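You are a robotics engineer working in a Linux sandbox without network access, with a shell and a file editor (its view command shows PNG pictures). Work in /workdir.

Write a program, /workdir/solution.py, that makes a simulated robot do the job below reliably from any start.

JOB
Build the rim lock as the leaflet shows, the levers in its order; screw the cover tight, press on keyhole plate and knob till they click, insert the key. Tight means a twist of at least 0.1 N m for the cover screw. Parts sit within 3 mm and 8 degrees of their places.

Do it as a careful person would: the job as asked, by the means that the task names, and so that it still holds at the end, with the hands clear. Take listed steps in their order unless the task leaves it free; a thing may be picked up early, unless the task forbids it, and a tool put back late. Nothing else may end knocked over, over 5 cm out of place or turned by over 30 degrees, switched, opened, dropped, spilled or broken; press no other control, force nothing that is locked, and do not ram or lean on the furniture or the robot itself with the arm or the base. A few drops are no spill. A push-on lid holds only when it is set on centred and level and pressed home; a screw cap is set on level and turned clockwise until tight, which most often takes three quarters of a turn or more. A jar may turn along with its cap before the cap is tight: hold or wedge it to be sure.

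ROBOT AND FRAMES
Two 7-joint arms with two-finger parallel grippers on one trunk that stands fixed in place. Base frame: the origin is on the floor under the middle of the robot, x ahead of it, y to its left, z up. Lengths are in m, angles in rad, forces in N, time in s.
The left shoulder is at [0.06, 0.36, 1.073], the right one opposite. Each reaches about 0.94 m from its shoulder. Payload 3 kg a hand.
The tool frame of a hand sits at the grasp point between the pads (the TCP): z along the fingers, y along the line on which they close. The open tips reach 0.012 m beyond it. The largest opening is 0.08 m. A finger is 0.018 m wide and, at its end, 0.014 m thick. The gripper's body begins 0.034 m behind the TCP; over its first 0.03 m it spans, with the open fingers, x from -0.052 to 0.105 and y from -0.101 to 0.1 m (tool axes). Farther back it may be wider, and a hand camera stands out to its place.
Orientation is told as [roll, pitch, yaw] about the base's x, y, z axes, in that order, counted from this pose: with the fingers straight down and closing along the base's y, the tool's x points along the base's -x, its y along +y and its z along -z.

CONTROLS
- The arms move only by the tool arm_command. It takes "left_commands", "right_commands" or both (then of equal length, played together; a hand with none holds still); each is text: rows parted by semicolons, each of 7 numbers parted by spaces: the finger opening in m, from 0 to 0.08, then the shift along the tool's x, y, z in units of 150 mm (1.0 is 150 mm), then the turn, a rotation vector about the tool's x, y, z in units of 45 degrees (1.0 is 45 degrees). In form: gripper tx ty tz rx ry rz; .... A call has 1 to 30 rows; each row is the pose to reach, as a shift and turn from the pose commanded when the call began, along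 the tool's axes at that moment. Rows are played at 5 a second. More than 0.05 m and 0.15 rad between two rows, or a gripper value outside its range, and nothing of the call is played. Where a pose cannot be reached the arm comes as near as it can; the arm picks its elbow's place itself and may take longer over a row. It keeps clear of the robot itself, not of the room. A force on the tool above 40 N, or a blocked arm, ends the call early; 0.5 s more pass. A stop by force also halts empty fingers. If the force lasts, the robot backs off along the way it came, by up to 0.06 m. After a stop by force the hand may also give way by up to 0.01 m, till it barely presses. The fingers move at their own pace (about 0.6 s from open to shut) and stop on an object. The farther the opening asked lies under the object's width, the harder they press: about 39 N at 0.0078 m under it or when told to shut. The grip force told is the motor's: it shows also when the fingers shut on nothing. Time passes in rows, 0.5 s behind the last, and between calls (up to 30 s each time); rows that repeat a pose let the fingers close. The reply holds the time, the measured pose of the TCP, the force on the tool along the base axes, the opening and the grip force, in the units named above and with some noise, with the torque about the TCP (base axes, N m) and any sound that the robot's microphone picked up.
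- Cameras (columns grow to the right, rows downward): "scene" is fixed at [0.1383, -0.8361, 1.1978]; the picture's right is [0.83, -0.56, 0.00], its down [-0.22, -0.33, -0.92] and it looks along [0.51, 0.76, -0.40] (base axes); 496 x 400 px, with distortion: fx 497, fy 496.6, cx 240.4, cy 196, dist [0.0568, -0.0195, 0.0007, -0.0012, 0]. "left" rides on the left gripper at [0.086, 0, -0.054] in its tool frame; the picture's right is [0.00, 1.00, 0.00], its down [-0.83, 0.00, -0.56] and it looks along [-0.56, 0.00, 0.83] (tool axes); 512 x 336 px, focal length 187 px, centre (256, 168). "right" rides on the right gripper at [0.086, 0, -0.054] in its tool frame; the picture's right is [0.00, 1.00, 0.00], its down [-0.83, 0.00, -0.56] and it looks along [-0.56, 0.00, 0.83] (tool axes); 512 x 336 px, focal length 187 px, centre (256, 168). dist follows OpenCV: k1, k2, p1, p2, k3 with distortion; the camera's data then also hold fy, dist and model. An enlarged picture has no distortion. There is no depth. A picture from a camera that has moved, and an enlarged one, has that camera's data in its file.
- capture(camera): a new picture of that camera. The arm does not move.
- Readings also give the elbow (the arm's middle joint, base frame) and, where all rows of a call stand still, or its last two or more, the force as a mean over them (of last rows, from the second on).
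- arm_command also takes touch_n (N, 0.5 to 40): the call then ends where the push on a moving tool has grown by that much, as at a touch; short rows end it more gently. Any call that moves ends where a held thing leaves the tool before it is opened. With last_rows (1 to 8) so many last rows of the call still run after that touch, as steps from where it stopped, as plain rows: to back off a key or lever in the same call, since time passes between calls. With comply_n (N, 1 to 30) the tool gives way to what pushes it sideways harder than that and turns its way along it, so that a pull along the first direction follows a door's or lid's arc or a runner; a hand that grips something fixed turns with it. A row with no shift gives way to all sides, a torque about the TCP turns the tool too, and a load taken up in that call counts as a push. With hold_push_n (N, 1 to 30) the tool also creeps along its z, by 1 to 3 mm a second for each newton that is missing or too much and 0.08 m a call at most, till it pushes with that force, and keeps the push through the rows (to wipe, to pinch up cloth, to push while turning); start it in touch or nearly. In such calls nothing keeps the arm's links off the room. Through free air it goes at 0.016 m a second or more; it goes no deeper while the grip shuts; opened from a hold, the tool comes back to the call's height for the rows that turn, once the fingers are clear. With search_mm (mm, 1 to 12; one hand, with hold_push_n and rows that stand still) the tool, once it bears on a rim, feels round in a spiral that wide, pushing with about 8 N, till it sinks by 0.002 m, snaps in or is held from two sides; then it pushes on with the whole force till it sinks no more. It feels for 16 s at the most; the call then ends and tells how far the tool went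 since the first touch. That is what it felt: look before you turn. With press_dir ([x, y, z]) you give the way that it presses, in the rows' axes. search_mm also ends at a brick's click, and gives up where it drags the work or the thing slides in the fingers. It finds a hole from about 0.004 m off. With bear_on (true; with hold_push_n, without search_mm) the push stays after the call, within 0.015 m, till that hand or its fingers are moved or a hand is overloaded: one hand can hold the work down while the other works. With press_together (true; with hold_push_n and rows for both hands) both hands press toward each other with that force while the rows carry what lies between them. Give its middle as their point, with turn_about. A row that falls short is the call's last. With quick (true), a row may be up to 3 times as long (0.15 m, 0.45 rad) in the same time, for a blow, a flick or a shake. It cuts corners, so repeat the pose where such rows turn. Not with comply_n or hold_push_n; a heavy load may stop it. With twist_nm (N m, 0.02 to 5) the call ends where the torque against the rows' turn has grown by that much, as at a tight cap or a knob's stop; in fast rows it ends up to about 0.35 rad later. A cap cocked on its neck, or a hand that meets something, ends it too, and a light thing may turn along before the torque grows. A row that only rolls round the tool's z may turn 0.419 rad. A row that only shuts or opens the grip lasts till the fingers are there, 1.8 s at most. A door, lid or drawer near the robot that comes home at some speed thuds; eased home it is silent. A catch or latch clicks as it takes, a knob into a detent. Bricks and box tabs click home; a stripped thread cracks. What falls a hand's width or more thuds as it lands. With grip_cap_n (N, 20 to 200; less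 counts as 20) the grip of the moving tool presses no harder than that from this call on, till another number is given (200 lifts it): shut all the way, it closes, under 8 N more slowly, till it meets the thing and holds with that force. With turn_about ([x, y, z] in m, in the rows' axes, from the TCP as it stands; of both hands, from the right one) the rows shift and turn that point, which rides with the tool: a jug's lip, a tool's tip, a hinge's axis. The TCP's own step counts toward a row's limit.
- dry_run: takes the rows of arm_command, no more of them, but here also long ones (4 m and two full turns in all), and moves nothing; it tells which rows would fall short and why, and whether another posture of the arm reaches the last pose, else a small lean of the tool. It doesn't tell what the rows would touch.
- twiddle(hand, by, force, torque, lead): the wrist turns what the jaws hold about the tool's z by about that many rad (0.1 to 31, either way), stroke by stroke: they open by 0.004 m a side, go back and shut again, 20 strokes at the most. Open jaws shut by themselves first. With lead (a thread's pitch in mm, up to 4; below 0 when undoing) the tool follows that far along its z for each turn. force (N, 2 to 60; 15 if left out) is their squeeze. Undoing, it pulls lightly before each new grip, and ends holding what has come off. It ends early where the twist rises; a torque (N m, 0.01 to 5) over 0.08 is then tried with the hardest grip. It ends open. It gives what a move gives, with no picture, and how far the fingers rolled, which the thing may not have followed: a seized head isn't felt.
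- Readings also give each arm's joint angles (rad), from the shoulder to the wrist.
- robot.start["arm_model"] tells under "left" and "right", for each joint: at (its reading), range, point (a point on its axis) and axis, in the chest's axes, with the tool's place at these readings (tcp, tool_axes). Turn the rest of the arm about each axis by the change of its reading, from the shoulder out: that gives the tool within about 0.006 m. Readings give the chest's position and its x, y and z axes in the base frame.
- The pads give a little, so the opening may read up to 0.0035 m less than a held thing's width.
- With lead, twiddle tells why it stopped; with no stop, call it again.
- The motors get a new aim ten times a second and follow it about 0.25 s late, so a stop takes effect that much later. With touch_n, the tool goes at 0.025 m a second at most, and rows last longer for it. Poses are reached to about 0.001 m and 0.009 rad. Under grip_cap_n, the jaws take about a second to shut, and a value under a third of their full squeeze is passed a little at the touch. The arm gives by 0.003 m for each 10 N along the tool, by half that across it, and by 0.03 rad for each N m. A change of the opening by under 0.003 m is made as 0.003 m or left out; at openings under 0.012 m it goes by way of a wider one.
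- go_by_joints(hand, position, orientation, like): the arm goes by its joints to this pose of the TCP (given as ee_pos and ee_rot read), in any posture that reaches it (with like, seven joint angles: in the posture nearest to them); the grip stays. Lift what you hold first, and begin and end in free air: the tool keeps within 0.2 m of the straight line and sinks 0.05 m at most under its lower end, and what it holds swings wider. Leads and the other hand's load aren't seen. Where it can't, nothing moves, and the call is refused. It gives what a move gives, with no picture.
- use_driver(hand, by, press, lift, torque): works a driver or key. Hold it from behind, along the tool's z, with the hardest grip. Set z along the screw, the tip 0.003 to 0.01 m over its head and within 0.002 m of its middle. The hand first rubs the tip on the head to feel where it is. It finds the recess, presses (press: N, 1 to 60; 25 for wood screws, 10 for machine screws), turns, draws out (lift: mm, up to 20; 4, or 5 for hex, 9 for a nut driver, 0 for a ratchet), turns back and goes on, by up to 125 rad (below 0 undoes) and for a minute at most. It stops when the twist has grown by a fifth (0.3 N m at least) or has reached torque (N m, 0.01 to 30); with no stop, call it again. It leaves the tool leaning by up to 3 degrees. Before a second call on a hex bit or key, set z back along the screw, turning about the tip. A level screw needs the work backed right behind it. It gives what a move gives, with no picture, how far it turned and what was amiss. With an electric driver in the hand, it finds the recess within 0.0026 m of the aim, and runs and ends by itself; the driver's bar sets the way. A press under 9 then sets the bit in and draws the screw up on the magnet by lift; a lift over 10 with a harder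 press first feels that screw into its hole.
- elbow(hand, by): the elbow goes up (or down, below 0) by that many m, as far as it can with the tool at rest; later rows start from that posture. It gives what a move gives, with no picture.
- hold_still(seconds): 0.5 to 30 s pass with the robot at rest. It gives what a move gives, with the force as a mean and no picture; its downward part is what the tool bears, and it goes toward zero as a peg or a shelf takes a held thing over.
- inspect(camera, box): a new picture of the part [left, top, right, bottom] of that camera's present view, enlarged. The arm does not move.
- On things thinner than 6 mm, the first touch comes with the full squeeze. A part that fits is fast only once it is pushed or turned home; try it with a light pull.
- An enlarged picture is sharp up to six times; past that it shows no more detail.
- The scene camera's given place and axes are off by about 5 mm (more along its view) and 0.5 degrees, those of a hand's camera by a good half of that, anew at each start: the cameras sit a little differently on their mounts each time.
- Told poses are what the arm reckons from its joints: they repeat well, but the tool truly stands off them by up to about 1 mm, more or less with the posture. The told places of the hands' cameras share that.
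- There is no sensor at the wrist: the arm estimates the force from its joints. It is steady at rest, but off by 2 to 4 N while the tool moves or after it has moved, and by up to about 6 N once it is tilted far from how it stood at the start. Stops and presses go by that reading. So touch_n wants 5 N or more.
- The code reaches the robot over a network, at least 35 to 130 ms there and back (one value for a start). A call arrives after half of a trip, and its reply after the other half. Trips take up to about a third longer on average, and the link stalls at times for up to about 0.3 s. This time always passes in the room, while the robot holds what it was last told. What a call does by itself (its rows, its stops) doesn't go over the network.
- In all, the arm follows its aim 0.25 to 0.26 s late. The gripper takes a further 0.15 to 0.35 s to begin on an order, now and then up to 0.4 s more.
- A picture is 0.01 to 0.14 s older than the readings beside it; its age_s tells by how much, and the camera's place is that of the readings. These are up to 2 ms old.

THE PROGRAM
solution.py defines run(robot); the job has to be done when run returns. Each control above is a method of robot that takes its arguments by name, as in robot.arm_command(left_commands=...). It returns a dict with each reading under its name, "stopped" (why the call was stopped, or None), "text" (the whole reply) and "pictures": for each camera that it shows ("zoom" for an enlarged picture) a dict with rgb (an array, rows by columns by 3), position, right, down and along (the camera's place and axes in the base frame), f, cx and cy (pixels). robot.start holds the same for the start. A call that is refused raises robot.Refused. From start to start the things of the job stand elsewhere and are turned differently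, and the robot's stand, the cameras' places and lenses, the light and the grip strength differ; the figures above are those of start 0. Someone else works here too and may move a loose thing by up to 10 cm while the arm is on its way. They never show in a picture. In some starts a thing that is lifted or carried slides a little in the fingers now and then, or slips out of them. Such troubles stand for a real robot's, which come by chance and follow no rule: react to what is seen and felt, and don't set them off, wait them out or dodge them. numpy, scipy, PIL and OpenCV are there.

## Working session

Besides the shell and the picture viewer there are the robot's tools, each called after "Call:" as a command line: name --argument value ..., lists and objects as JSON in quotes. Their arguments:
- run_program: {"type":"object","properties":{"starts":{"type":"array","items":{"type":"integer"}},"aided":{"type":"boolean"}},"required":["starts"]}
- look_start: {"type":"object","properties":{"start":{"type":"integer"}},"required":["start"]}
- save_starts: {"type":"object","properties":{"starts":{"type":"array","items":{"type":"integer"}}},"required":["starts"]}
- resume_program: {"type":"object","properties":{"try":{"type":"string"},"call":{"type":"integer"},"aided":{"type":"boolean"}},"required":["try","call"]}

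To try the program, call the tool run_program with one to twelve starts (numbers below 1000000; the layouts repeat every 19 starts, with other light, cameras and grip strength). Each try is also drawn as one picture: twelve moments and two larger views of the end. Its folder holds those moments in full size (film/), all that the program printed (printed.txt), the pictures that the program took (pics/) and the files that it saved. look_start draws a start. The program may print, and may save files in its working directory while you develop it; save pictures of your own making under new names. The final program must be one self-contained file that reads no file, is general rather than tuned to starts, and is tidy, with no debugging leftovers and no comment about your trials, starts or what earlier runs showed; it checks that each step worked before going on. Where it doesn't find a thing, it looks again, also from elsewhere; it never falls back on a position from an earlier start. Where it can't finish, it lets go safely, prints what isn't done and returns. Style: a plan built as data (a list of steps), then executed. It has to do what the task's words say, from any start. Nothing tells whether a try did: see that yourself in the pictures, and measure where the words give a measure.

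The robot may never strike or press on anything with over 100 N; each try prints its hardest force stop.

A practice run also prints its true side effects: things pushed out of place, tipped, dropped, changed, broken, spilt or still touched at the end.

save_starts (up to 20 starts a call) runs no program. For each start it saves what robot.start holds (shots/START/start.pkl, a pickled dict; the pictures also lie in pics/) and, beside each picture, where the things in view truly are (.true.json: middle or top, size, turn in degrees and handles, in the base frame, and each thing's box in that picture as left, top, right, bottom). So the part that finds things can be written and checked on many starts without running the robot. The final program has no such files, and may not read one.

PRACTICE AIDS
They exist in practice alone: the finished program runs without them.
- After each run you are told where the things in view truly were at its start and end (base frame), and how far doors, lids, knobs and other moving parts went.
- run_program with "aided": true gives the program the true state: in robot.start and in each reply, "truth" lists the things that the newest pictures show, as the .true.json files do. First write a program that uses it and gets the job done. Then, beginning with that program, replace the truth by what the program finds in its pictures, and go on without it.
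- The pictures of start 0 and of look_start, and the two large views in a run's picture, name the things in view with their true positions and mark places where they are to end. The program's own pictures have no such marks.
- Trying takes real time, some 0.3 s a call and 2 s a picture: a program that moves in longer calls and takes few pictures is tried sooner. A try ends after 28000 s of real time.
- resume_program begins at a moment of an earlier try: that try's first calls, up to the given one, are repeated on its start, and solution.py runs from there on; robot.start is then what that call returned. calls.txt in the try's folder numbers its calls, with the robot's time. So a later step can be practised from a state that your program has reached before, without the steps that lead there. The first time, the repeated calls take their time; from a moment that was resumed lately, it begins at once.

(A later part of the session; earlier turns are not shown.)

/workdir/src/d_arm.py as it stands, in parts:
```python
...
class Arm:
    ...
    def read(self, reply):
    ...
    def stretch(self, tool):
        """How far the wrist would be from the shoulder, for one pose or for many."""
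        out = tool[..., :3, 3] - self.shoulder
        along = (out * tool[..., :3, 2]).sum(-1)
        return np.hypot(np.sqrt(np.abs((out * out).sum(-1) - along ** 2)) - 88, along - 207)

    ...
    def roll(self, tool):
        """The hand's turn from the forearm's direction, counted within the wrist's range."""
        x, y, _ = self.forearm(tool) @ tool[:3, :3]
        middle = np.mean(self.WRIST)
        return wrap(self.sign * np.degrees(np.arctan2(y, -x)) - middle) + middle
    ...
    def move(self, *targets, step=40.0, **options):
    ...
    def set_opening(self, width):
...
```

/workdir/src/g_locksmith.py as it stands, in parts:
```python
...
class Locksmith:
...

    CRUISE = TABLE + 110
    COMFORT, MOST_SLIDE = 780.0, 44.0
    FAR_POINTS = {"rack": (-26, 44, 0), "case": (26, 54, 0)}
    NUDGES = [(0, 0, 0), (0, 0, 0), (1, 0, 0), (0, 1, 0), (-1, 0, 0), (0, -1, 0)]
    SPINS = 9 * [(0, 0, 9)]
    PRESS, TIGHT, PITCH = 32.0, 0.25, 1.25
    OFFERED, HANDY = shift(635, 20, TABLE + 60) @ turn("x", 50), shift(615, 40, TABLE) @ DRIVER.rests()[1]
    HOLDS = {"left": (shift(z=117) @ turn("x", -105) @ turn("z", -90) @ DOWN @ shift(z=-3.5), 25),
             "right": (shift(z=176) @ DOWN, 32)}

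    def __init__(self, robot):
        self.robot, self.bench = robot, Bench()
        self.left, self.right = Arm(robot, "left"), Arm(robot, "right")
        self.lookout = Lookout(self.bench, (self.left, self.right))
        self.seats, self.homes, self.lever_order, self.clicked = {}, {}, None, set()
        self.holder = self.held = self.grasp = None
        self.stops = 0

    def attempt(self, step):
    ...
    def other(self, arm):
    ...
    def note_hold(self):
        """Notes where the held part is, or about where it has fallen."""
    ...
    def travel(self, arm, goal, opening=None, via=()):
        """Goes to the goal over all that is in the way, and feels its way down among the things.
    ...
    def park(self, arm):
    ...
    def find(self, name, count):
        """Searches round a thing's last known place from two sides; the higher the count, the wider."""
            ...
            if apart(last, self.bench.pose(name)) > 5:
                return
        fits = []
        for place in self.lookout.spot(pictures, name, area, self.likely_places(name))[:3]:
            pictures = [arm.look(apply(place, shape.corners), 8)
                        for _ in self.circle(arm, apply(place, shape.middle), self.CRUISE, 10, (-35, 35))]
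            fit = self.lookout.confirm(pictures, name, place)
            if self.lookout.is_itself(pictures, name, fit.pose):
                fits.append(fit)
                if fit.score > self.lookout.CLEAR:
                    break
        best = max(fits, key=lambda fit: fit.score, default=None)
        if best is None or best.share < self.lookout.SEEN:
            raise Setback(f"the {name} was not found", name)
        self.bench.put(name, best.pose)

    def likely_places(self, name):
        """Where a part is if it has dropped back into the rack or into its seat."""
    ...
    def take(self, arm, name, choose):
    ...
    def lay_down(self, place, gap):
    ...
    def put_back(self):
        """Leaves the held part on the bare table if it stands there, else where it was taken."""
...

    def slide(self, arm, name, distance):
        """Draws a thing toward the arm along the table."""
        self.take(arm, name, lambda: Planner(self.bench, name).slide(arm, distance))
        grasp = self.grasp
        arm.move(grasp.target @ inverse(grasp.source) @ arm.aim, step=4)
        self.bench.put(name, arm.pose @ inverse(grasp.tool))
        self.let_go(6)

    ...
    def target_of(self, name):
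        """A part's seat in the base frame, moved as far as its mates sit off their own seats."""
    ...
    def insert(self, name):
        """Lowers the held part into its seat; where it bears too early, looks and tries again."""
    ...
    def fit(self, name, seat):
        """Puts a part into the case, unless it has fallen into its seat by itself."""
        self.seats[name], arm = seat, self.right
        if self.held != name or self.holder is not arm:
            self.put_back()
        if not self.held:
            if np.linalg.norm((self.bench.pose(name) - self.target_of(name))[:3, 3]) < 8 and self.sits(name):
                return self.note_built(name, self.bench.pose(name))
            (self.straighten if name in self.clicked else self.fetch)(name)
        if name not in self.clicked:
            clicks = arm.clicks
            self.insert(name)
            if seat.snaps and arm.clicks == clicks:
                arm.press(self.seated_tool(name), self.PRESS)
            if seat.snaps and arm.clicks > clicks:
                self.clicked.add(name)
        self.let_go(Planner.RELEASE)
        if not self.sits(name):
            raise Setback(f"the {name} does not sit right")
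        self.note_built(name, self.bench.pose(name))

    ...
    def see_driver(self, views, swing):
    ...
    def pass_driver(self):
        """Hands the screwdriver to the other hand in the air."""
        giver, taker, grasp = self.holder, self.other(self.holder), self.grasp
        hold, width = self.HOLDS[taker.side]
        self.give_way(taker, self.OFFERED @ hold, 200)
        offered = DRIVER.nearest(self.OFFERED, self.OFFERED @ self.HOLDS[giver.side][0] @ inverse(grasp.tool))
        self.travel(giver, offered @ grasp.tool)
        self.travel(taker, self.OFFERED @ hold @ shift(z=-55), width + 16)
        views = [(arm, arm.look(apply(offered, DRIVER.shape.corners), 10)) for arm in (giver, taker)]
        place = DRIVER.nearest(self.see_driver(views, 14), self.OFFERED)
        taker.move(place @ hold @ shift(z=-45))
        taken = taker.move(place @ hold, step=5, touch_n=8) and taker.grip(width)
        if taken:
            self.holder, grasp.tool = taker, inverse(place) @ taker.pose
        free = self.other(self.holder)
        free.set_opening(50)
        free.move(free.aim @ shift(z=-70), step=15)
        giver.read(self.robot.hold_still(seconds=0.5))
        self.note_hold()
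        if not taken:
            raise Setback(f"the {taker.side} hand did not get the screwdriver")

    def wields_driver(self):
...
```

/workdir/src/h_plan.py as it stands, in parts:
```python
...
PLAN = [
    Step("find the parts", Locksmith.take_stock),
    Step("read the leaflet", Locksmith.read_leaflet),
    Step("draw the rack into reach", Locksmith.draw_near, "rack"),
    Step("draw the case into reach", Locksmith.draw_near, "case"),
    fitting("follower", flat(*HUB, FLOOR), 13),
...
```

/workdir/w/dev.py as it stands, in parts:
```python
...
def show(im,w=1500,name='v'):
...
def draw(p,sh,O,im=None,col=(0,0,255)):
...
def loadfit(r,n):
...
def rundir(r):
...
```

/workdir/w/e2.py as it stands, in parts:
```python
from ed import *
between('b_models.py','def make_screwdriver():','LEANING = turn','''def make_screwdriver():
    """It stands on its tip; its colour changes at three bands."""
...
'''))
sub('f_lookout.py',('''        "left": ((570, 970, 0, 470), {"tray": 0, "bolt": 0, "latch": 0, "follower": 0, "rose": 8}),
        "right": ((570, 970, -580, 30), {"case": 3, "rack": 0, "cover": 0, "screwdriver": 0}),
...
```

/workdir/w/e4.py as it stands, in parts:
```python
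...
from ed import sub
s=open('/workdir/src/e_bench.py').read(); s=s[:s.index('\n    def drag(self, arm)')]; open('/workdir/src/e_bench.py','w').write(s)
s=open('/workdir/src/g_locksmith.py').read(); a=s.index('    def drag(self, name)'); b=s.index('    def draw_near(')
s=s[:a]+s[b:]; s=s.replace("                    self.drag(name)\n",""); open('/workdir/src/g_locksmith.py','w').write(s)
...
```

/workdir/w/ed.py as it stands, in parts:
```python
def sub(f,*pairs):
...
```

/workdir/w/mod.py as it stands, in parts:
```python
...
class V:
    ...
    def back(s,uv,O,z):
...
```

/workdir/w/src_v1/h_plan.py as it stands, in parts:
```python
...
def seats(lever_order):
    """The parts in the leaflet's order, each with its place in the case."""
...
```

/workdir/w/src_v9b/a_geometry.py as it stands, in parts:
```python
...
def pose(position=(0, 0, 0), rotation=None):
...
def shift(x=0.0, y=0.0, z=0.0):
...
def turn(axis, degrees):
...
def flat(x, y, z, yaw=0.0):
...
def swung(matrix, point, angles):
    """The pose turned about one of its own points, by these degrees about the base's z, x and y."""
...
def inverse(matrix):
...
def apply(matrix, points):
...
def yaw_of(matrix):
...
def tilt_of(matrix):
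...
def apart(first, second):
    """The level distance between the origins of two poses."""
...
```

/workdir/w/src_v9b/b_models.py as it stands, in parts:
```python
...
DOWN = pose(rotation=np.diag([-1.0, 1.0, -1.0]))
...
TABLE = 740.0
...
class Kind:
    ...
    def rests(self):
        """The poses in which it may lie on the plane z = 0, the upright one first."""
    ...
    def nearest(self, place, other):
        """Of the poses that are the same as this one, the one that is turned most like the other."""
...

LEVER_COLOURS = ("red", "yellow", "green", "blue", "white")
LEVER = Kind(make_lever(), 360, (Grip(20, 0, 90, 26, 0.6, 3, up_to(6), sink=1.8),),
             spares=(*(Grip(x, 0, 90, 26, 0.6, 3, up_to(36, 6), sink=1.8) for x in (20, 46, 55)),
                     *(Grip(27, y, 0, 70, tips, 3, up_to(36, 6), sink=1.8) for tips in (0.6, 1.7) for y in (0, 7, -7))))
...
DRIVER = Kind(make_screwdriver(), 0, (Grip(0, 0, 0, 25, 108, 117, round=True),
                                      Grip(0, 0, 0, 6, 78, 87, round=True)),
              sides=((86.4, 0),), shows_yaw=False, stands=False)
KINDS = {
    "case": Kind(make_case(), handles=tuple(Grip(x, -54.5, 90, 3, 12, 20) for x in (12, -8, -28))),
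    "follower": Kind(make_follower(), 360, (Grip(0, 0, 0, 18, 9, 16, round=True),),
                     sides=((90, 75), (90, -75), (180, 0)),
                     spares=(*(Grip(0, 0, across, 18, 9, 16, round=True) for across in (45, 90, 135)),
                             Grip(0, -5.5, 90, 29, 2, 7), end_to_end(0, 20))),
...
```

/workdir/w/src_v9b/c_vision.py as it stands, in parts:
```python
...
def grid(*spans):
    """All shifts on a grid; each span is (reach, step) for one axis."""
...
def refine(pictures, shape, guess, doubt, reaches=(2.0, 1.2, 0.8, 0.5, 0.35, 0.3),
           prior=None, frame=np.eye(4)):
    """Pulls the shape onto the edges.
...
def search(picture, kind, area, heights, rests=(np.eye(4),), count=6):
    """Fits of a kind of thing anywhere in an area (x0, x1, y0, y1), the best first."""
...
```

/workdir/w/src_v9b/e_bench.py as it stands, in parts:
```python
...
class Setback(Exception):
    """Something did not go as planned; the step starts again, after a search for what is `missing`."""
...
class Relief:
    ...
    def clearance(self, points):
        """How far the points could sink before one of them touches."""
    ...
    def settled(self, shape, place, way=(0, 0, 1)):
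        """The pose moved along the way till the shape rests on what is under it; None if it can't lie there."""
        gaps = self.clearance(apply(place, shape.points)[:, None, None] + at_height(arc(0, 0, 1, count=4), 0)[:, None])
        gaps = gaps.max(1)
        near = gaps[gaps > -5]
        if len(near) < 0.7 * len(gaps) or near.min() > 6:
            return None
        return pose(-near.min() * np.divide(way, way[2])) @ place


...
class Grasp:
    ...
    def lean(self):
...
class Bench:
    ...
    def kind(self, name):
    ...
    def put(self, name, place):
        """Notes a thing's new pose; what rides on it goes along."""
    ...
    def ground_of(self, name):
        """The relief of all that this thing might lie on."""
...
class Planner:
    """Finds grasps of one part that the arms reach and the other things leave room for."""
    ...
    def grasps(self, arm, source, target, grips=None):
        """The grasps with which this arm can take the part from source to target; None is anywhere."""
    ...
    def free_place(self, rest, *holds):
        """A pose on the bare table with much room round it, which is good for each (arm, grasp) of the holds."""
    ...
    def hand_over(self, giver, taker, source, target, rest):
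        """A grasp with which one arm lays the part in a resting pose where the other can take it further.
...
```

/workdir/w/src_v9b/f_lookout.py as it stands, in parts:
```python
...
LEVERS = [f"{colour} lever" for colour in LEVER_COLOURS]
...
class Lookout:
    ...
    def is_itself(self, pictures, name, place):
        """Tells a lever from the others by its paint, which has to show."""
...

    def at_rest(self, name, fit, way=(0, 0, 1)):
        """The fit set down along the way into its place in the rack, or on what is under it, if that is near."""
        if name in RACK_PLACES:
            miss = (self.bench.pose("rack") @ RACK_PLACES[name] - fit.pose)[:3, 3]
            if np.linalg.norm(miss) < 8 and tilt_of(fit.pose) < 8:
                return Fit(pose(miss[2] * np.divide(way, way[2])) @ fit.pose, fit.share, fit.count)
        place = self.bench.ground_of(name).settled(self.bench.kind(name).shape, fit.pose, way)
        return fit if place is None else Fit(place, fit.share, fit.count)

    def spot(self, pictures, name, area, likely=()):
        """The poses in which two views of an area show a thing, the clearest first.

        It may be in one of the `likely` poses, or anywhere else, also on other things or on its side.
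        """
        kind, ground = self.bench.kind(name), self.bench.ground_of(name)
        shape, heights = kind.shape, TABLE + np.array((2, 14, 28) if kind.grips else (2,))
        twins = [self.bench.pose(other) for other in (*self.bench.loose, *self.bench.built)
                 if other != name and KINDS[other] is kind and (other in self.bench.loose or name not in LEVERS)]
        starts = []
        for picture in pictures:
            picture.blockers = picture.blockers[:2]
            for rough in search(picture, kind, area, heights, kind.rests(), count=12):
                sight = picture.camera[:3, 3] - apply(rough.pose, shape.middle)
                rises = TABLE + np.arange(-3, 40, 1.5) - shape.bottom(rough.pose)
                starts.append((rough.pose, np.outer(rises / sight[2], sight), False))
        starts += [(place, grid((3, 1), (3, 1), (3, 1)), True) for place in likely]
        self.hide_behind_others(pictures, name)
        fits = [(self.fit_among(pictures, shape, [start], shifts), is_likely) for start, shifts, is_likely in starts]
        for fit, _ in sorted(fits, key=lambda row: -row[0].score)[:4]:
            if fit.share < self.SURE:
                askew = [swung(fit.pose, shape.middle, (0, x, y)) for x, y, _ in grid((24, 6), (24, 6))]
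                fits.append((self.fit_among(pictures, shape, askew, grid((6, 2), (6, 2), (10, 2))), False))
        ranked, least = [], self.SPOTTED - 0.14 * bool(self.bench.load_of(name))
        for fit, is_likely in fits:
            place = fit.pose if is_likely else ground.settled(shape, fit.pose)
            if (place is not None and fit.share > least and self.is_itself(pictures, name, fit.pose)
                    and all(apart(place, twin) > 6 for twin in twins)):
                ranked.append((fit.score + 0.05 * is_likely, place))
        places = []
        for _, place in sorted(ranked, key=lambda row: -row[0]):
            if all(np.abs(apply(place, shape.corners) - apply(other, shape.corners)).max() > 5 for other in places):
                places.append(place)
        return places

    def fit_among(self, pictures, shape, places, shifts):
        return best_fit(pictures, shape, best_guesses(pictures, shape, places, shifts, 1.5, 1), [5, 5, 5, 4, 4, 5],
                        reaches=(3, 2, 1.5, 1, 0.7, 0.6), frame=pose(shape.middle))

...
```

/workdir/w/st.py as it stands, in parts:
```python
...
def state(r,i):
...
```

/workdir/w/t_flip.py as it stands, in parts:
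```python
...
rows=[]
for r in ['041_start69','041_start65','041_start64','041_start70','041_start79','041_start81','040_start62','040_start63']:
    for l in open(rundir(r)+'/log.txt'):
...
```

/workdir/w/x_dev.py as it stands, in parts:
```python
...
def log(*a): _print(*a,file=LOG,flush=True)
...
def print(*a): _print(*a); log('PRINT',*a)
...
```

```bash
cd /workdir; python3 - <<'E'
import sys; sys.path.insert(0,'w')
from ed import *
sub('f_lookout.py',('''        starts = []
        for picture in pictures:
            picture.blockers = picture.blockers[:2]
            for rough in search(picture, kind, area, heights, kind.rests(), count=12):
''','''
        def may_be_it(place):
            return self.is_itself(pictures, name, place) and all(apart(place, twin) > 6 for twin in twins)

        starts = []
        for picture in pictures:
            picture.blockers = picture.blockers[:2]
            for rough in search(picture, kind, area, heights, kind.rests(), count=12 + 5 * len(twins)):
'''),
('''        for fit, _ in sorted(fits, key=lambda row: -row[0].score)[:4]:
            if fit.share < self.SURE:
                askew = [swung(fit.pose, shape.middle, (0, x, y)) for x, y, _ in grid((24, 6), (24, 6))]
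                fits.append((self.fit_among(pictures, shape, askew, grid((6, 2), (6, 2), (10, 2))), False))
''','''        for fit, _ in sorted((row for row in fits if may_be_it(row[0].pose)), key=lambda row: -row[0].score)[:4]:
            fits.append((self.leaning(pictures, shape, fit), False))
'''),
('''            if (place is not None and fit.share > least and self.is_itself(pictures, name, fit.pose)
                    and all(apart(place, twin) > 6 for twin in twins)):
''','''            if place is not None and fit.share > least and may_be_it(fit.pose):
'''),
('''    def fit_among(self''','''    def leaning(self, pictures, shape, fit):
        """The fit, tilted further for as long as that suits the pictures better."""
        for _ in range(3):
            if fit.share > self.SURE:
                break
            askew = [swung(fit.pose, shape.middle, (0, x, y)) for x, y, _ in grid((24, 6), (24, 6))]
            fit, before = self.fit_among(pictures, shape, askew, grid((6, 2), (6, 2), (10, 2))), fit
            if fit.score < before.score + 0.02:
                return max(fit, before, key=lambda either: either.score)
        return fit

    def fit_among(self'''))
E
cat > w/t_spot2.py <<'E'
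from st import *
import re,f_lookout
from multiprocessing import Pool
def cases():
    for r in ['041_start65','040_start60','040_start61','040_start62','040_start63']:
        L=open(rundir(r)+'/log.txt').read().split('\n'); true={}; prev=''; step=0; name=None; n=0
        for l in L:
            m=re.match(r'    TRUE (\w+ lever) \[(.*?)\] (\S+) (\S+)',l)
            if m: true[m.group(1)]=(np.array(m.group(2).split(),float),float(m.group(3)),float(m.group(4)))
            if l.startswith('STEP'): step=int(l.split()[1]); n=0
            m=re.match(r'PRINT.*the (\w+ lever) slipped',l)
            if m: name=m.group(1)
            m=re.match(r'  fit(\d+) fit_among lever',l)
            if m and 'fit_among' not in prev and name and n<3 and true[name][2]>10: n+=1; yield r,step,int(m.group(1)),name,true[name]
            prev=l
def one(c):
    r,step,n,name,(ctr,yaw,tilt)=c
    try: w=state(r,step); P,d=loadfit(r,n)
    except Exception as e: return f'{r} {step} {e}'
    t=time.time(); best=[]
    of=w.lookout.fit_among
    def fa(*a):
        f=of(*a); e=np.linalg.norm(apply(f.pose,LEVER.shape.middle)-ctr)
        if e<15: best.append((round(f.share,2),round(e),round(tilt_of(f.pose)),round(yaw_of(f.pose)),w.bench.ground_of(name).settled(LEVER.shape,f.pose) is not None))
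        return f
    w.lookout.fit_among=fa
    pl=w.lookout.spot(P,name,(max(ctr[0]-110,540),ctr[0]+140,ctr[1]-140,ctr[1]+110),w.likely_places(name))
    s=f'{r} {step} fit{n} {name} tilt {tilt} yaw {yaw} t={time.time()-t:.0f} best {sorted(best)[-1:]} ->'
    for p in pl[:2]:
        s+=' [err %.1f tilt %.0f]'%(np.linalg.norm(apply(p,LEVER.shape.middle)-ctr),tilt_of(p))
    if pl:
        pn=Planner(w.bench,name); g=next(pn.grasps(w.right,pl[0],w.target_of(name)),None); s+=' direct %s'%(g is not None)
        if g is None: s+=' relay %s'%[pn.hand_over(a,w.right,pl[0],w.target_of(name),pose()) is not None for a in (w.left,w.right)]
    return s
if __name__=='__main__':
    with Pool(2) as p:
        for s in p.imap(one,list(cases())): print(s,flush=True)
E
cd w; time OMP_NUM_THREADS=1 python3 t_spot2.py; grep -n -A3 "^def is_toppled" ../src/a_geometry.py
```

```text
041_start65 12 fit78 green lever tilt 18.0 yaw -98.0 t=10 best [(np.float64(0.77), 2, 18, -99, True)] -> [err 0.8 tilt 18] direct True
041_start65 12 fit103 green lever tilt 18.0 yaw -98.0 t=13 best [(np.float64(0.59), 3, 22, -99, True)] -> [err 2.2 tilt 23] direct True
041_start65 12 fit128 green lever tilt 18.0 yaw -98.0 t=13 best [(np.float64(0.76), 2, 19, -99, True)] -> [err 0.7 tilt 19] [err 3.1 tilt 25] direct True
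040_start60 10 [Errno 2] No such file or directory: '/workdir/runs/040_start60/state10.pkl'
040_start60 10 [Errno 2] No such file or directory: '/workdir/runs/040_start60/state10.pkl'
040_start60 10 [Errno 2] No such file or directory: '/workdir/runs/040_start60/state10.pkl'
040_start60 11 fit133 yellow lever tilt 33.0 yaw -89.0 t=14 best [(np.float64(0.5), 3, 40, -89, True)] ->
040_start61 10 [Errno 2] No such file or directory: '/workdir/runs/040_start61/state10.pkl'
040_start61 10 [Errno 2] No such file or directory: '/workdir/runs/040_start61/state10.pkl'
040_start62 11 fit60 yellow lever tilt 45.0 yaw -88.0 t=10 best [] ->
040_start63 10 [Errno 2] No such file or directory: '/workdir/runs/040_start63/state10.pkl'
040_start63 11 fit58 yellow lever tilt 38.0 yaw -100.0 t=16 best [(np.float64(0.68), 2, 38, -100, True)] -> [err 1.4 tilt 38] direct False relay [False, False]
040_start63 11 fit86 yellow lever tilt 38.0 yaw -100.0 t=13 best [(np.float64(0.34), 15, 13, -96, True)] ->
71:def is_toppled(matrix):
72-    return tilt_of(matrix) > 50
73-
74-
real	0m46.427s
user	1m26.057s
sys	0m1.130s
```

```bash
cd /workdir; python3 - <<'E'
import sys; sys.path.insert(0,'w')
from ed import *
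sub('b_models.py',('''LEVER_COLOURS = ("red", "yellow", "green", "blue", "white")
''','''LEVER_COLOURS = ("red", "yellow", "green", "blue", "white")
OTHER_FACE = shift(z=3) @ turn("x", 180)
'''))
sub('f_lookout.py',('''    def at_rest(self''','''    def is_upside_down(self, pictures, name, place):
        """Tells a lever's faces apart by its notch and its toe; the rest of its outline is the same."""
        upper, lower = (refine(pictures, LEVER.shape, guess, [1, 1, 0.5, 0.5, 0.5, 1], (0.8, 0.5, 0.35, 0.3)).share
                        for guess in (place, place @ OTHER_FACE))
        return name in LEVERS and lower > upper + 0.02

    def at_rest(self'''))
sub('g_locksmith.py',('''    HOLDS = {''','''    MEETING = shift(590, 0, TABLE + 170)
    HOLDS = {'''),
('''        self.holder = self.held = self.grasp = None
        self.stops = 0
''','''        self.holder = self.held = self.grasp = None
        self.stops, self.upside_down = 0, {}
'''),
('''                fits.append(fit)
                if fit.score > self.lookout.CLEAR:
                    break
        best = max(fits, key=lambda fit: fit.score, default=None)
        if best is None or best.share < self.lookout.SEEN:
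            raise Setback(f"the {name} was not found", name)
        self.bench.put(name, best.pose)
''','''                fits.append((fit, pictures))
                if fit.score > self.lookout.CLEAR:
                    break
        best, pictures = max(fits, key=lambda row: row[0].score, default=(None, None))
        if best is None or best.share < self.lookout.SEEN:
            raise Setback(f"the {name} was not found", name)
        self.bench.put(name, best.pose)
        self.upside_down[name] = self.lookout.is_upside_down(pictures, name, best.pose)
'''),
('''    def slide(self, arm, name, distance):''','''    def take_over(self, place, hold, width):
        """The free hand, which stands before the held thing, takes it; the other one draws back."""
        name, giver, taker = self.held, self.holder, self.other(self.holder)
        taker.move(place @ hold @ shift(z=-45))
        taken = taker.move(place @ hold, step=5, touch_n=8) and taker.grip(width)
        if taken:
            self.holder, self.grasp.tool = taker, inverse(place) @ taker.pose
            self.upside_down[name] = False
        free = self.other(self.holder)
        free.set_opening(50)
        free.move(free.aim @ shift(z=-70), step=15)
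        giver.read(self.robot.hold_still(seconds=0.5))
        self.note_hold()
        if not taken:
            raise Setback(f"the {taker.side} hand did not get the {name}")

    def turn_over(self, name):
        """Rights a lever: one hand holds it out on edge, the other takes it from behind and lays it down."""
        def choose(arm):
            grasps = Planner(self.bench, name).grasps(arm, self.bench.pose(name), None, LEVER.spares[:2])
            return next(grasps, None)

        self.put_back()
        giver = min(filter(choose, (self.left, self.right)), key=lambda arm: choose(arm).lean(), default=None)
        if giver is None:
            raise Setback(f"no way to turn the {name} over", name)
        taker = self.other(giver)
        self.park(taker)
        self.take(giver, name, lambda: choose(giver))
        self.travel(giver, self.MEETING @ turn("x", -90 * giver.sign) @ DOWN)
        place, grasp = self.bench.pose(name) @ OTHER_FACE, self.grasp
        grip = replace(next(spare for spare in LEVER.spares if spare.x != grasp.grip.x), tips=-3)
        hold = min((grip.tool(flip, 0) for flip in (0, 180)), key=lambda tool: (place @ tool)[0, 0])
        self.travel(taker, place @ hold @ shift(z=-55), grip.width + 16)
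        self.take_over(place, hold, grip.width)
        self.park(giver)
        place = Planner(self.bench, name).free_place(shift(z=3.5), (taker, grasp))
        self.lay_down(grasp.source if place is None else place, 8)
        raise Setback(f"the {name} lay upside down and has been turned over", name)

    def slide(self, arm, name, distance):'''),
('''        self.seats[name], arm = seat, self.right
''','''        self.seats[name], arm = seat, self.right
        if self.upside_down.get(name):
            self.turn_over(name)
'''),
('''        place = DRIVER.nearest(self.see_driver(views, 14), self.OFFERED)
        taker.move(place @ hold @ shift(z=-45))
        taken = taker.move(place @ hold, step=5, touch_n=8) and taker.grip(width)
        if taken:
            self.holder, grasp.tool = taker, inverse(place) @ taker.pose
        free = self.other(self.holder)
        free.set_opening(50)
        free.move(free.aim @ shift(z=-70), step=15)
        giver.read(self.robot.hold_still(seconds=0.5))
        self.note_hold()
        if not taken:
            raise Setback(f"the {taker.side} hand did not get the screwdriver")
''','''        self.take_over(DRIVER.nearest(self.see_driver(views, 14), self.OFFERED), hold, width)
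'''))
E
cat > w/x_flip.py <<'E'
def after(w):
    name='green lever'
    w.seats[name]=PLAN[10].arguments[1]
    try:
        for k in range(2):
            w.upside_down[name]=True
            try: w.turn_over(name)
            except Setback as e: print(e)
            w.find(name,0); print('upside down',w.upside_down,'real',round(time.time()-T0))
    except Setback as e: print(e)
E
cat > w/t_turn.py <<'E'
from st import *
w=state('041_start69',12)
g=LEVER.spares
for x in (0,1):
  for giver,taker in ((w.left,w.right),(w.right,w.left)):
    tool=g[x].tool(0,0); G=w.MEETING@turn('x',-90*giver.sign)@DOWN; place=G@inverse(tool)@OTHER_FACE
    grip=replace(next(s for s in g if s.x!=g[x].x),tips=-3)
    hold=min((grip.tool(f,0) for f in (0,180)),key=lambda t:(place@t)[0,0]); T=place@hold
    print(giver.side,G[:3,3],T[:3,3],T[:3,0],T[:3,2],'roll',giver.roll(G),taker.roll(T),'stretch',giver.stretch(G),taker.stretch(T))
E
cd w; python3 t_turn.py; cd ..; python3 dev.py 1 w/x_flip.py
```

```text
left [590.   0. 910.] [616. -19. 910.] [-1.  0.  0.] [0. 1. 0.] roll 51.701857087629435 49.81892889972457 stretch 490.948264460847 509.34320721570924
right [590.   0. 910.] [616.  19. 910.] [-1.  0.  0.] [ 0. -1.  0.] roll 51.701857087629435 49.81892889972457 stretch 490.948264460847 509.34320721570924
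left [590.   0. 910.] [564. -19. 910.] [-1.  0.  0.] [0. 1. 0.] roll 51.701857087629435 53.8379878133959 stretch 490.948264460847 461.5813216595557
right [590.   0. 910.] [564.  19. 910.] [-1.  0.  0.] [ 0. -1.  0.] roll 51.701857087629435 53.8379878133959 stretch 490.948264460847 461.5813216595557
2551 lines
```

Call:
run_program --starts '[72,73]' --aided true

```text
start 72: the program ran to its end; ended at 229 s after 126 calls; force stops 0; side effects: none; picture: runs/044_start72/film.png
truly, at the start (base frame, m): rim lock case middle [0.791, -0.064, 0.758], turned -107.0 degrees; dead bolt middle [0.826, 0.148, 0.75], turned -84.0 degrees; red lever middle [0.676, 0.154, 0.757], turned -87.0 degrees; yellow lever middle [0.73, 0.261, 0.757], turned -87.0 degrees; green lever middle [0.619, 0.151, 0.757], turned -87.0 degrees; blue lever middle [0.672, 0.258, 0.757], turned -87.0 degrees; white lever middle [0.734, 0.157, 0.757], turned -87.0 degrees; bevelled latch middle [0.862, 0.279, 0.749], turned -81.0 degrees; brass follower middle [0.822, 0.371, 0.75], turned -129.0 degrees; latch spring middle [0.841, -0.249, 0.759], turned -90.0 degrees; copper link middle [0.797, -0.274, 0.758], turned -90.0 degrees; snib slide middle [0.841, -0.305, 0.758], turned -90.0 degrees; black lock cover middle [0.736, -0.46, 0.746], turned -92.0 degrees; square spindle middle [0.675, -0.238, 0.773], turned -90.0 degrees; brass rose middle [0.618, 0.255, 0.752], turned -87.0 degrees; long door key middle [0.677, -0.31, 0.786], turned -90.0 degrees
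truly, at the end (base frame, m): rim lock case middle [0.791, -0.064, 0.758], turned -107.0 degrees; dead bolt middle [0.826, 0.148, 0.75], turned -84.0 degrees; red lever middle [0.676, 0.154, 0.757], turned -87.0 degrees; yellow lever middle [0.73, 0.261, 0.757], turned -87.0 degrees; green lever middle [0.672, 0.022, 0.741], turned -135.0 degrees; blue lever middle [0.672, 0.258, 0.757], turned -87.0 degrees; white lever middle [0.734, 0.157, 0.757], turned -87.0 degrees; bevelled latch middle [0.862, 0.279, 0.749], turned -81.0 degrees; brass follower middle [0.822, 0.371, 0.75], turned -129.0 degrees; latch spring middle [0.841, -0.249, 0.759], turned -90.0 degrees; copper link middle [0.797, -0.274, 0.758], turned -90.0 degrees; snib slide middle [0.841, -0.305, 0.758], turned -90.0 degrees; black lock cover middle [0.736, -0.46, 0.746], turned -92.0 degrees; square spindle middle [0.675, -0.238, 0.773], turned -90.0 degrees; brass rose middle [0.618, 0.255, 0.752], turned -87.0 degrees; long door key middle [0.677, -0.31, 0.786], turned -90.0 degrees
the green lever lay upside down and has been turned over
upside down {'green lever': np.True_} real 185
the green lever lay upside down and has been turned over
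upside down {'green lever': np.False_} real 328
end 06:50 331 s

start 73: the program ran to its end; ended at 166 s after 101 calls; force stops 0; side effects: none; picture: runs/044_start73/film.png
truly, at the start (base frame, m): rim lock case middle [0.761, -0.067, 0.758], turned -84.0 degrees; dead bolt middle [0.839, 0.143, 0.75], turned -67.0 degrees; red lever middle [0.664, 0.162, 0.757], turned -83.0 degrees; yellow lever middle [0.71, 0.272, 0.757], turned -83.0 degrees; green lever middle [0.606, 0.156, 0.757], turned -83.0 degrees; blue lever middle [0.652, 0.266, 0.757], turned -83.0 degrees; white lever middle [0.722, 0.169, 0.757], turned -83.0 degrees; bevelled latch middle [0.879, 0.292, 0.749], turned -71.0 degrees; brass follower middle [0.661, 0.379, 0.75], turned -80.0 degrees; copper link middle [0.824, -0.265, 0.758], turned -90.0 degrees; snib slide middle [0.868, -0.295, 0.758], turned -90.0 degrees; black lock cover middle [0.655, -0.455, 0.746], turned -59.0 degrees; square spindle middle [0.703, -0.227, 0.773], turned -90.0 degrees; brass rose middle [0.598, 0.259, 0.752], turned -83.0 degrees; long door key middle [0.704, -0.3, 0.786], turned -90.0 degrees; keyhole plate middle [0.77, -0.298, 0.759], turned -90.0 degrees
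truly, at the end (base frame, m): rim lock case middle [0.761, -0.067, 0.758], turned -84.0 degrees; dead bolt middle [0.839, 0.143, 0.75], turned -67.0 degrees; red lever middle [0.664, 0.162, 0.757], turned -83.0 degrees; yellow lever middle [0.71, 0.272, 0.757], turned -83.0 degrees; green lever middle [0.603, 0.157, 0.757], turned -83.0 degrees; blue lever middle [0.652, 0.266, 0.757], turned -83.0 degrees; white lever middle [0.722, 0.169, 0.757], turned -83.0 degrees; bevelled latch middle [0.879, 0.292, 0.749], turned -71.0 degrees; brass follower middle [0.661, 0.379, 0.75], turned -80.0 degrees; latch spring middle [0.868, -0.239, 0.759], turned -90.0 degrees; copper link middle [0.824, -0.265, 0.758], turned -90.0 degrees; snib slide middle [0.868, -0.295, 0.758], turned -90.0 degrees; black lock cover middle [0.655, -0.455, 0.746], turned -59.0 degrees; square spindle middle [0.703, -0.227, 0.773], turned -90.0 degrees; brass rose middle [0.599, 0.259, 0.752], turned -83.0 degrees; long door key middle [0.704, -0.3, 0.786], turned -90.0 degrees
the green lever lay upside down and has been turned over
upside down {'green lever': np.True_} real 177
the fingers did not shut on the green lever
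upside down {'green lever': np.True_} real 236
end 06:49 239 s
```

```bash
cd /workdir; grep -n -B24 -A3 "did not shut" runs/044_start73/log.txt | cut -c1-200; grep "TRUE green" runs/044_start7?/log.txt; grep -n "out of reach\|stopped\|REFUSED" runs/044_start7?/log.txt | cut -c1-250
```

```text
158-  fit93 fit_among lever p=[716.48 195.57 759.04] yaw -93.2 tilt 0.4 share 0.24 n 90 d0=[ 0.5   0.75 -0.46] [0.26 0.29 0.28]
159-  fit94 fit_among lever p=[727.94 309.82 737.  ] yaw -95.2 tilt 0.0 share 0.00 n 0 d0=[0. 0. 0.] [ 0.  0. -0.]
160-  fit95 fit_among lever p=[717.39 195.57 757.53] yaw -85.5 tilt 2.1 share 0.44 n 149 d0=[-0.67 -3.93  2.52] [-0.6  -2.    4.59]
161-  fit96 fit_among lever p=[708.1  196.59 759.1 ] yaw -73.7 tilt 1.5 share 0.28 n 168 d0=[-2.17 -0.58  1.1 ] [ 0.89 -1.25 -0.33]
162-  fit97 fit_among lever p=[742.98 -49.5  745.98] yaw -84.4 tilt 0.0 share 0.00 n 0 d0=[0. 0. 0.] [-0. -0. -0.]
163-  fit98 fit_among lever p=[600.44 184.9  757.89] yaw -83.9 tilt 2.0 share 0.57 n 448 d0=[ 0.02 -0.03 -0.05] [-0.62  0.01  0.02]
164-  fit99 fit_among lever p=[600.19 184.79 757.4 ] yaw -83.4 tilt 4.4 share 0.59 n 466 d0=[ 0.08 -0.42 -0.23] [-0.33  0.27  0.44]
165-  fit100 fit_among lever p=[600.44 184.9  757.89] yaw -83.9 tilt 2.0 share 0.57 n 447 d0=[-0.   -0.08  0.03] [-0.64  0.04  0.08]
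166-  fit101 fit_among lever p=[600.2 184.8 757.4] yaw -83.4 tilt 4.6 share 0.60 n 473 d0=[ 0.03 -0.54 -0.05] [-0.32  0.32  0.59]
167-  fit102 fit_among lever p=[600.39 184.89 757.92] yaw -83.8 tilt 2.1 share 0.57 n 450 d0=[-0.06  0.32  0.21] [-0.61 -0.21 -0.38]
168-  #69 arm_com l rows=15  p=[598.1 164.5 850.7] w=80.0 F=[-2.  -0.2  1.6] t=116 
169-  #71 arm_com l rows=16  p=[594.5 154.7 850.7] w=80.0 F=[0.2 0.8 2.2] t=120 
170-  fit103 confirm lever p=[600.16 184.44 755.79] yaw -83.4 tilt 0.7 share 0.61 n 464 d0=[ 0.38 -0.43 -4.37] [-3.9  -0.48 -0.02]
171-PRINT upside down {'green lever': np.True_} real 177
172-  #73 arm_com l rows=20  p=[603.1 163.9 849.8] w=80.0 F=[-2.2 -1.8  3.5] t=125 left_mean force: [-2.16, -1.66, 3.41] | right_mean force: [-0.64, -2.08, 0.25]
173-  #74 arm_com l rows=1  p=[603.4 163.7 850.9] w=37.8 F=[-0.6 -2.1  3.3] t=126 left_mean force: [-1.08, -2.15, 3.3] | right_mean force: [-0.67, -2.06, 0.21]
174-  #75 arm_com l rows=11 {'touch_n': 12} p=[603.2 163.9 802.8] w=37.8 F=[-0.2  0.   3.2] t=129 
175-  fit104 check lever p=[599.65 187.46 759.35] yaw -83.4 tilt 0.7 share 0.40 n 147 d0=[-3.06 -0.16  0.05] [-0.01 -0.08  0.01]
176-  fit105 check lever p=[599.55 184.95 755.94] yaw -83.5 tilt 0.3 share 0.76 n 273 d0=[-0.59 -0.59 -3.36] [-0.52 -0.06 -0.07]
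177-  #77 arm_com l rows=3  p=[602.  166.7 786.6] w=37.8 F=[-0.8  0.3  2.6] t=132 
178-  #78 arm_com l rows=10 {'touch_n': 7.0} p=[602.2 167.  771.2] w=37.8 F=[-1.2  1.   3.6] t=134 
179-  #79 arm_com l rows=1  p=[602.2 167.1 771.3] w=0.0 F=[-1.   1.1  4.1] t=136 left_mean force: [-1.09, 1.09, 3.88] | right_mean force: [-0.21, -1.8, -0.02]
180-  #80 arm_com l rows=1  p=[602.2 167.1 771.3] w=38.1 F=[-1.2  1.1  3.9] t=137 left_mean force: [-1.11, 1.13, 3.96] | right_mean force: [-0.2, -1.81, -0.02]
181-  #81 arm_com l rows=2  p=[601.9 167.  802.2] w=38.1 F=[-1.1 -1.3  1.1] t=138 
182:PRINT the fingers did not shut on the green lever
183-  #82 arm_com l rows=11  p=[579.6 210.5 935.9] w=38.1 F=[-1.8 -3.8  1.6] t=141 left_mean force: [-1.82, -3.29, 1.35] | right_mean force: [0.28, -1.38, 1.51]
184-  #83 arm_com l rows=1  p=[579.6 210.4 935.9] w=79.7 F=[-1.8 -3.9  1.6] t=142 left_mean force: [-1.84, -3.84, 1.58] | right_mean force: [0.3, -1.37, 1.55]
185-  #91 arm_com l rows=14  p=[548.  165.  936.1] w=79.7 F=[-1.3 -0.8  1.8] t=146 
runs/044_start72/log.txt:    TRUE green lever [619. 151. 757.] -87.0 0
runs/044_start72/log.txt:    TRUE green lever [602.  56. 904.] -37.0 53
runs/044_start72/log.txt:    TRUE green lever [596. -12. 911.] 0.0 90
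runs/044_start72/log.txt:    TRUE green lever [591. -50. 908.] 87.0 125
runs/044_start72/log.txt:    TRUE green lever [670.   4. 906.] -174.0 164
runs/044_start72/log.txt:    TRUE green lever [671.  22. 845.] -135.0 180
runs/044_start72/log.txt:    TRUE green lever [671.  22. 756.] -135.0 180
runs/044_start72/log.txt:    TRUE green lever [671.  22. 748.] -135.0 180
runs/044_start72/log.txt:    TRUE green lever [671.  22. 741.] -136.0 180
runs/044_start72/log.txt:    TRUE green lever [630.   7. 903.] -74.0 139
runs/044_start72/log.txt:    TRUE green lever [595. -12. 910.] -1.0 90
runs/044_start72/log.txt:    TRUE green lever [592. -52. 908.] 87.0 55
runs/044_start72/log.txt:    TRUE green lever [671.   5. 907.] -175.0 16
runs/044_start72/log.txt:    TRUE green lever [672.  23. 847.] -135.0 1
runs/044_start72/log.txt:    TRUE green lever [672.  23. 757.] -135.0 1
runs/044_start72/log.txt:    TRUE green lever [672.  23. 749.] -135.0 1
runs/044_start72/log.txt:    TRUE green lever [672.  22. 741.] -135.0 0
runs/044_start73/log.txt:    TRUE green lever [606. 156. 757.] -83.0 0
runs/044_start73/log.txt:    TRUE green lever [597.  53. 905.] -34.0 55
runs/044_start73/log.txt:    TRUE green lever [598. -11. 910.] 0.0 90
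runs/044_start73/log.txt:    TRUE green lever [602. 113. 905.] -61.0 155
runs/044_start73/log.txt:    TRUE green lever [604. 157. 845.] -84.0 180
runs/044_start73/log.txt:    TRUE green lever [604. 158. 769.] -84.0 180
runs/044_start73/log.txt:    TRUE green lever [605. 158. 764.] -84.0 179
runs/044_start73/log.txt:    TRUE green lever [604. 158. 757.] -84.0 180
```

```bash
cd /workdir; grep -n -A12 "^def make_tray" src/b_models.py; cat > w/t_x.py <<'E'
from st import *
w=state('044_start73',1)
print({k:(v[:3,3].round(1),round(yaw_of(v),1)) for k,v in w.bench.loose.items() if 'lever' in k or k in('tray','rose')})
P,d=loadfit('044_start73',105); T=d['pose']
g=w.bench.ground_of('green lever'); pts=apply(T,LEVER.shape.points); c=g.clearance(pts[:,None]); print(np.round(np.percentile(c,[0,5,20,50,100]),1)); print(LEVER.shape.points[c<-2].round(0)[:20]); print(g.settled(LEVER.shape,T)[:3,3])
im=draw(P[0],LEVER.shape,T); draw(P[0],KINDS['tray'].shape,w.bench.pose('tray'),im,(255,0,0)); show(cv2.resize(im,None,fx=2,fy=2))
E
cd w; python3 t_x.py; grep -n "tray" ../runs/044_start73/log.txt | cut -c1-140 | awk '$0~/share 0.[4-9]/' | head
```

```text
182:def make_tray():
183-    rails = [box(x - 2, x + 2, -76, 76, 8, 15.5) for x in (-76, -28, 28, 76)]
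184-    return Shape([box(-102, 102, -85, 85, 0, 8)], blanks=rails, spacing=2.0)
185-
186-
187-def make_screwdriver():
188-    """It stands on its tip; its colour changes at three bands."""
189-    profiles = ([(0.6, 0), (3, 3.2), (3, 106)], [(4, 102), (9.5, 103.3), (12.3, 106.3), (13.2, 111), (11.8, 125)],
190-                [(11.6, 119), (15, 143), (15.9, 156), (16.2, 195), (14.7, 199.5), (10.5, 202.8), (3, 204.5)])
191-    ring = np.vstack([arc(0, 0, 1), (1, 0)])
192-    bands = [(at_height(radius * ring, z), at_height(ring, 0))
193-             for radius, z in ((3.02, 15.5), (12.7, 126.5), (16.2, 188.3))]
194-    return Shape([lathe(0, 0, profile) for profile in profiles], bands, spacing=1.5)
{'tray': (array([658.9, 214.1, 740.1]), np.float64(96.6)), 'rose': (array([599.3, 259.5, 748. ]), np.float64(-1.3)), 'green lever': (array([604.3, 182.8, 756.1]), np.float64(-83.7)), 'blue lever': (array([649.9, 292.5, 756. ]), np.float64(-83.3)), 'red lever': (array([662.2, 189.3, 756. ]), np.float64(-84.0)), 'white lever': (array([719.9, 195.9, 756. ]), np.float64(-83.8)), 'yellow lever': (array([707.6, 299.2, 756. ]), np.float64(-83.5))}
[ 0.4  3.4  7.9  8.4 11.2]
[]
[599.55 184.95 755.56]
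69:  fit4 fit_among tray p=[656.28 214.72 741.9 ] yaw 96.5 tilt 1.3 share 0.62 n 220 d0=[0.49 0.23 1.72] [ 1.2   0.52 -0.02]
70:  fit5 fit_among tray p=[636.26 227.77 741.74] yaw 6.6 tilt 0.4 share 0.47 n 151 d0=[-0.11  0.1   0.09] [-0.26 -0.22 -0.02]
71:  fit6 fit_among tray p=[656.41 213.18 740.09] yaw 96.5 tilt 0.8 share 0.65 n 232 d0=[ 0.25 -0.33 -1.51] [-0.56 -0.6   0.01]
72:  fit7 fit_among tray p=[653.4  238.2  742.11] yaw 96.4 tilt 1.4 share 0.49 n 156 d0=[ 0.5  -0.11  0.47] [1.25 0.58 0.  ]
74:  fit9 fit_among tray p=[659.04 184.77 743.18] yaw 96.8 tilt 1.4 share 0.47 n 181 d0=[0.18 0.29 1.61] [ 1.39 -0.09  0.22]
77:  fit12 fit_among tray p=[637.76 199.23 745.31] yaw 6.2 tilt 0.9 share 0.43 n 152 d0=[-1.55  0.04  2.29] [-0.75  0.53 -0.54]
79:  fit14 fit_among tray p=[624.   209.45 740.13] yaw 96.6 tilt 0.5 share 0.45 n 147 d0=[-0.15  0.04 -0.  ] [-0.13 -0.44 -0.53]
81:  fit16 fit_among tray p=[672.74 231.92 742.06] yaw 6.6 tilt 0.5 share 0.62 n 185 d0=[-0.15  0.15  0.48] [-0.33 -0.29 -0.13]
82:  fit17 fit_among tray p=[658.09 213.5  740.31] yaw 96.8 tilt 0.4 share 0.66 n 237 d0=[ 0.64 -0.18 -1.24] [ 0.16 -0.32  0.07]
83:  fit18 fit_among tray p=[658.09 213.5  740.31] yaw 96.8 tilt 0.4 share 0.66 n 237 d0=[ 0.64 -0.19 -1.24] [ 0.16 -0.32  0.07]
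```

View /workdir/w/v.png

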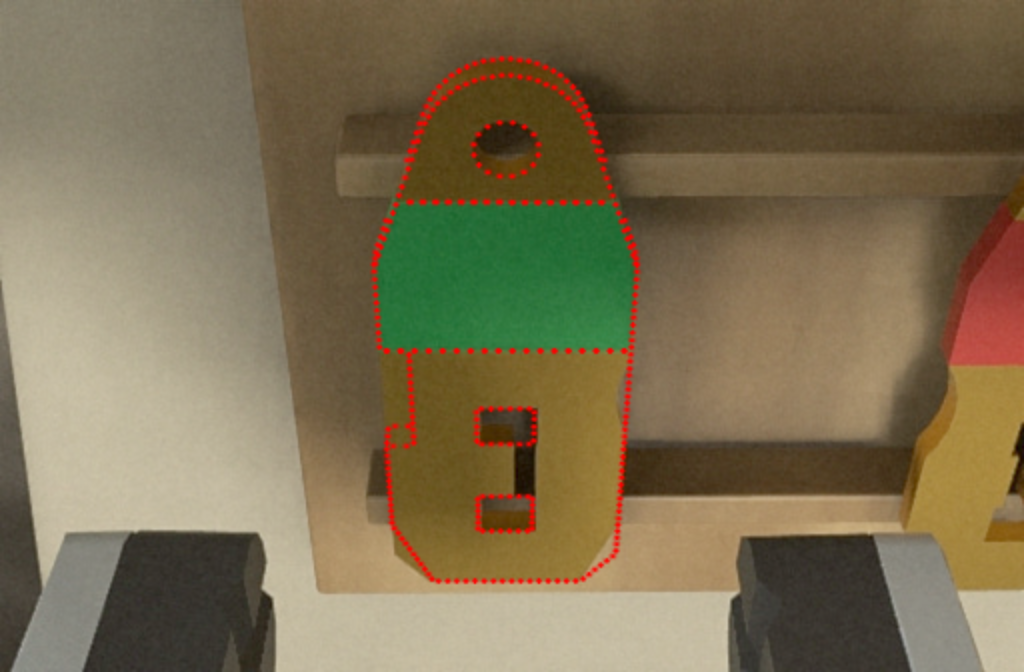

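```bash
cd /workdir; python3 - <<'E'
import sys; sys.path.insert(0,'w')
from ed import *
sub('e_bench.py',('''        gaps = self.clearance(apply(place, shape.points)[:, None, None]''','''        if tilt_of(place) < 2.5:
            place = flat(*apply(place, shape.middle), yaw_of(place)) @ pose(-shape.middle)
        gaps = self.clearance(apply(place, shape.points)[:, None, None]'''))
E
sed -n 339,372p src/b_models.py; python3 - <<'E'
import glob,re
TN={'bolt':'dead bolt','latch':'bevelled latch','follower':'brass follower','cover':'black lock cover','rose':'brass rose','spring':'latch spring','link':'copper link','snib':'snib slide','spindle':'square spindle','key':'long door key','knob':'brass door knob','screwdriver':'cross screwdriver','first screw':'cover screw','second screw':'cover screw'}
out={}
for d in sorted(glob.glob('/workdir/runs/0[234]*')):
    if d[-11:-8] in('040','044') or '/040_' in d or '/044_' in d: continue
    try: L=open(d+'/log.txt').read().split('\n')
    except: continue
    for i,l in enumerate(L):
        m=re.match(r'PRINT .*: the (.*) slipped out',l)
        if m:
            n=TN.get(m.group(1),m.group(1)); t='?'
            for q in L[max(i-4,0):i+6]:
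                if q.startswith('    TRUE '+n): t=q.split()[-1]
            out.setdefault(m.group(1).split()[-1],[]).append(t)
print(out)
E
```

```text
    "spring": Kind(make_spring(), 180, (Grip(0, 0, 90, 8, 1.5, 5.3, (-18, 18, 24)),), vague=0.1),
    "bolt": Kind(make_bolt(), 360, (Grip(63, 0, 0, 30, 6, 15),), round_pin(14, 4.3, 4.5, 15), ((90, 0), (90, 180)),
                 (Grip(58, 0, 90, 24, 6, 13), Grip(14, 0, 90, 4.3, 7, 14), end_to_end(58, 20))),
    "link": Kind(make_link(), 180, (Grip(0, 0, 90, 12, -1.5, 3, up_to(18)),
                                    Grip(0, 0, 90, 12, 0.6, 4, up_to(18), sink=1.5))),
    **{f"{colour} lever": LEVER for colour in LEVER_COLOURS},
    "cover": Kind(make_cover(), 360, (Grip(0, 3.35, 90, 13.5, 4, 10), Grip(10, 3.35, 0, 48, 4, 10))),
    "first screw": SCREW,
    "second screw": SCREW,
    "spindle": Kind(Shape([soft_box(-4, 4, -4, 4, 0, 50, 0.6)]), 90, (Grip(0, 0, 0, 8, 36, 43),),
                    sides=((90, 0),), stands=False),
    "keyhole plate": Kind(make_plate(), 360, (Grip(0, 0, 0, 28, 1.2, 5, up_to(12)),
                                              Grip(0, -3, 90, 28, 1.2, 5, up_to(12)))),
    "rose": Kind(make_rose(), 0, (Grip(0, 0, 0, 34, 0.8, 5, up_to(12), round=True),), shows_yaw=False),
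    "key": Kind(make_key(), 360, (Grip(0, 0, 0, 4.5, 54, 63),), sides=((90, 90), (90, 270)),
                spares=(Grip(0, 0, 90, 26, 54, 62),), stands=False),
    "knob": Kind(make_knob(), 90, (Grip(0, 0, 0, 46, 21.3, 30, round=True),), sides=((64, 0), (180, 0)),
                 shows_yaw=False, tips_back=0),
    "rack": Kind(make_rack(), handles=(Grip(0, -182, 90, 24, 11, 17),)),
    "tray": Kind(make_tray(), 180),
    "mat": Kind(Shape([box(-104, 104, -81, 81, 0, 3)], spacing=2.0), 180),
    "screwdriver": DRIVER,
    "leaflet": Kind(make_leaflet()),
}
CLOSED_CASE = Kind(Shape.joined([(KINDS["case"].shape, shift()), (KINDS["cover"].shape, shift(z=RIM))], 2.0))

RACK_PLACES = {
    "knob": flat(-30, -54, 8), "link": flat(0, 0, 16), "keyhole plate": flat(34, -50.8, 16),
    "snib": flat(30, 44.2, 8), "spring": flat(-26, 44, 15), "spindle": flat(-36.4, -122, 8),
    "key": flat(36, -117.8, 8) @ turn("x", 3),
    "first screw": flat(36, -182, 9), "second screw": flat(-36, -182, 9),
}
{'latch': ['90', '0', '90', '90', '0'], 'bolt': ['0', '0', '13', '0', '90', '9', '0', '0'], 'lever': ['?', '?', '0', '0', '?', '0', '?', '8', '8', '0', '0', '0', '22', '13', '180', '172', '21', '7', '18', '180', '8'], 'spindle': ['?', '?'], 'follower': ['0'], 'cover': ['?'], 'screwdriver': ['?', '?'], 'knob': ['?', '?'], 'snib': ['0'], 'rose': ['15', '0']}
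```

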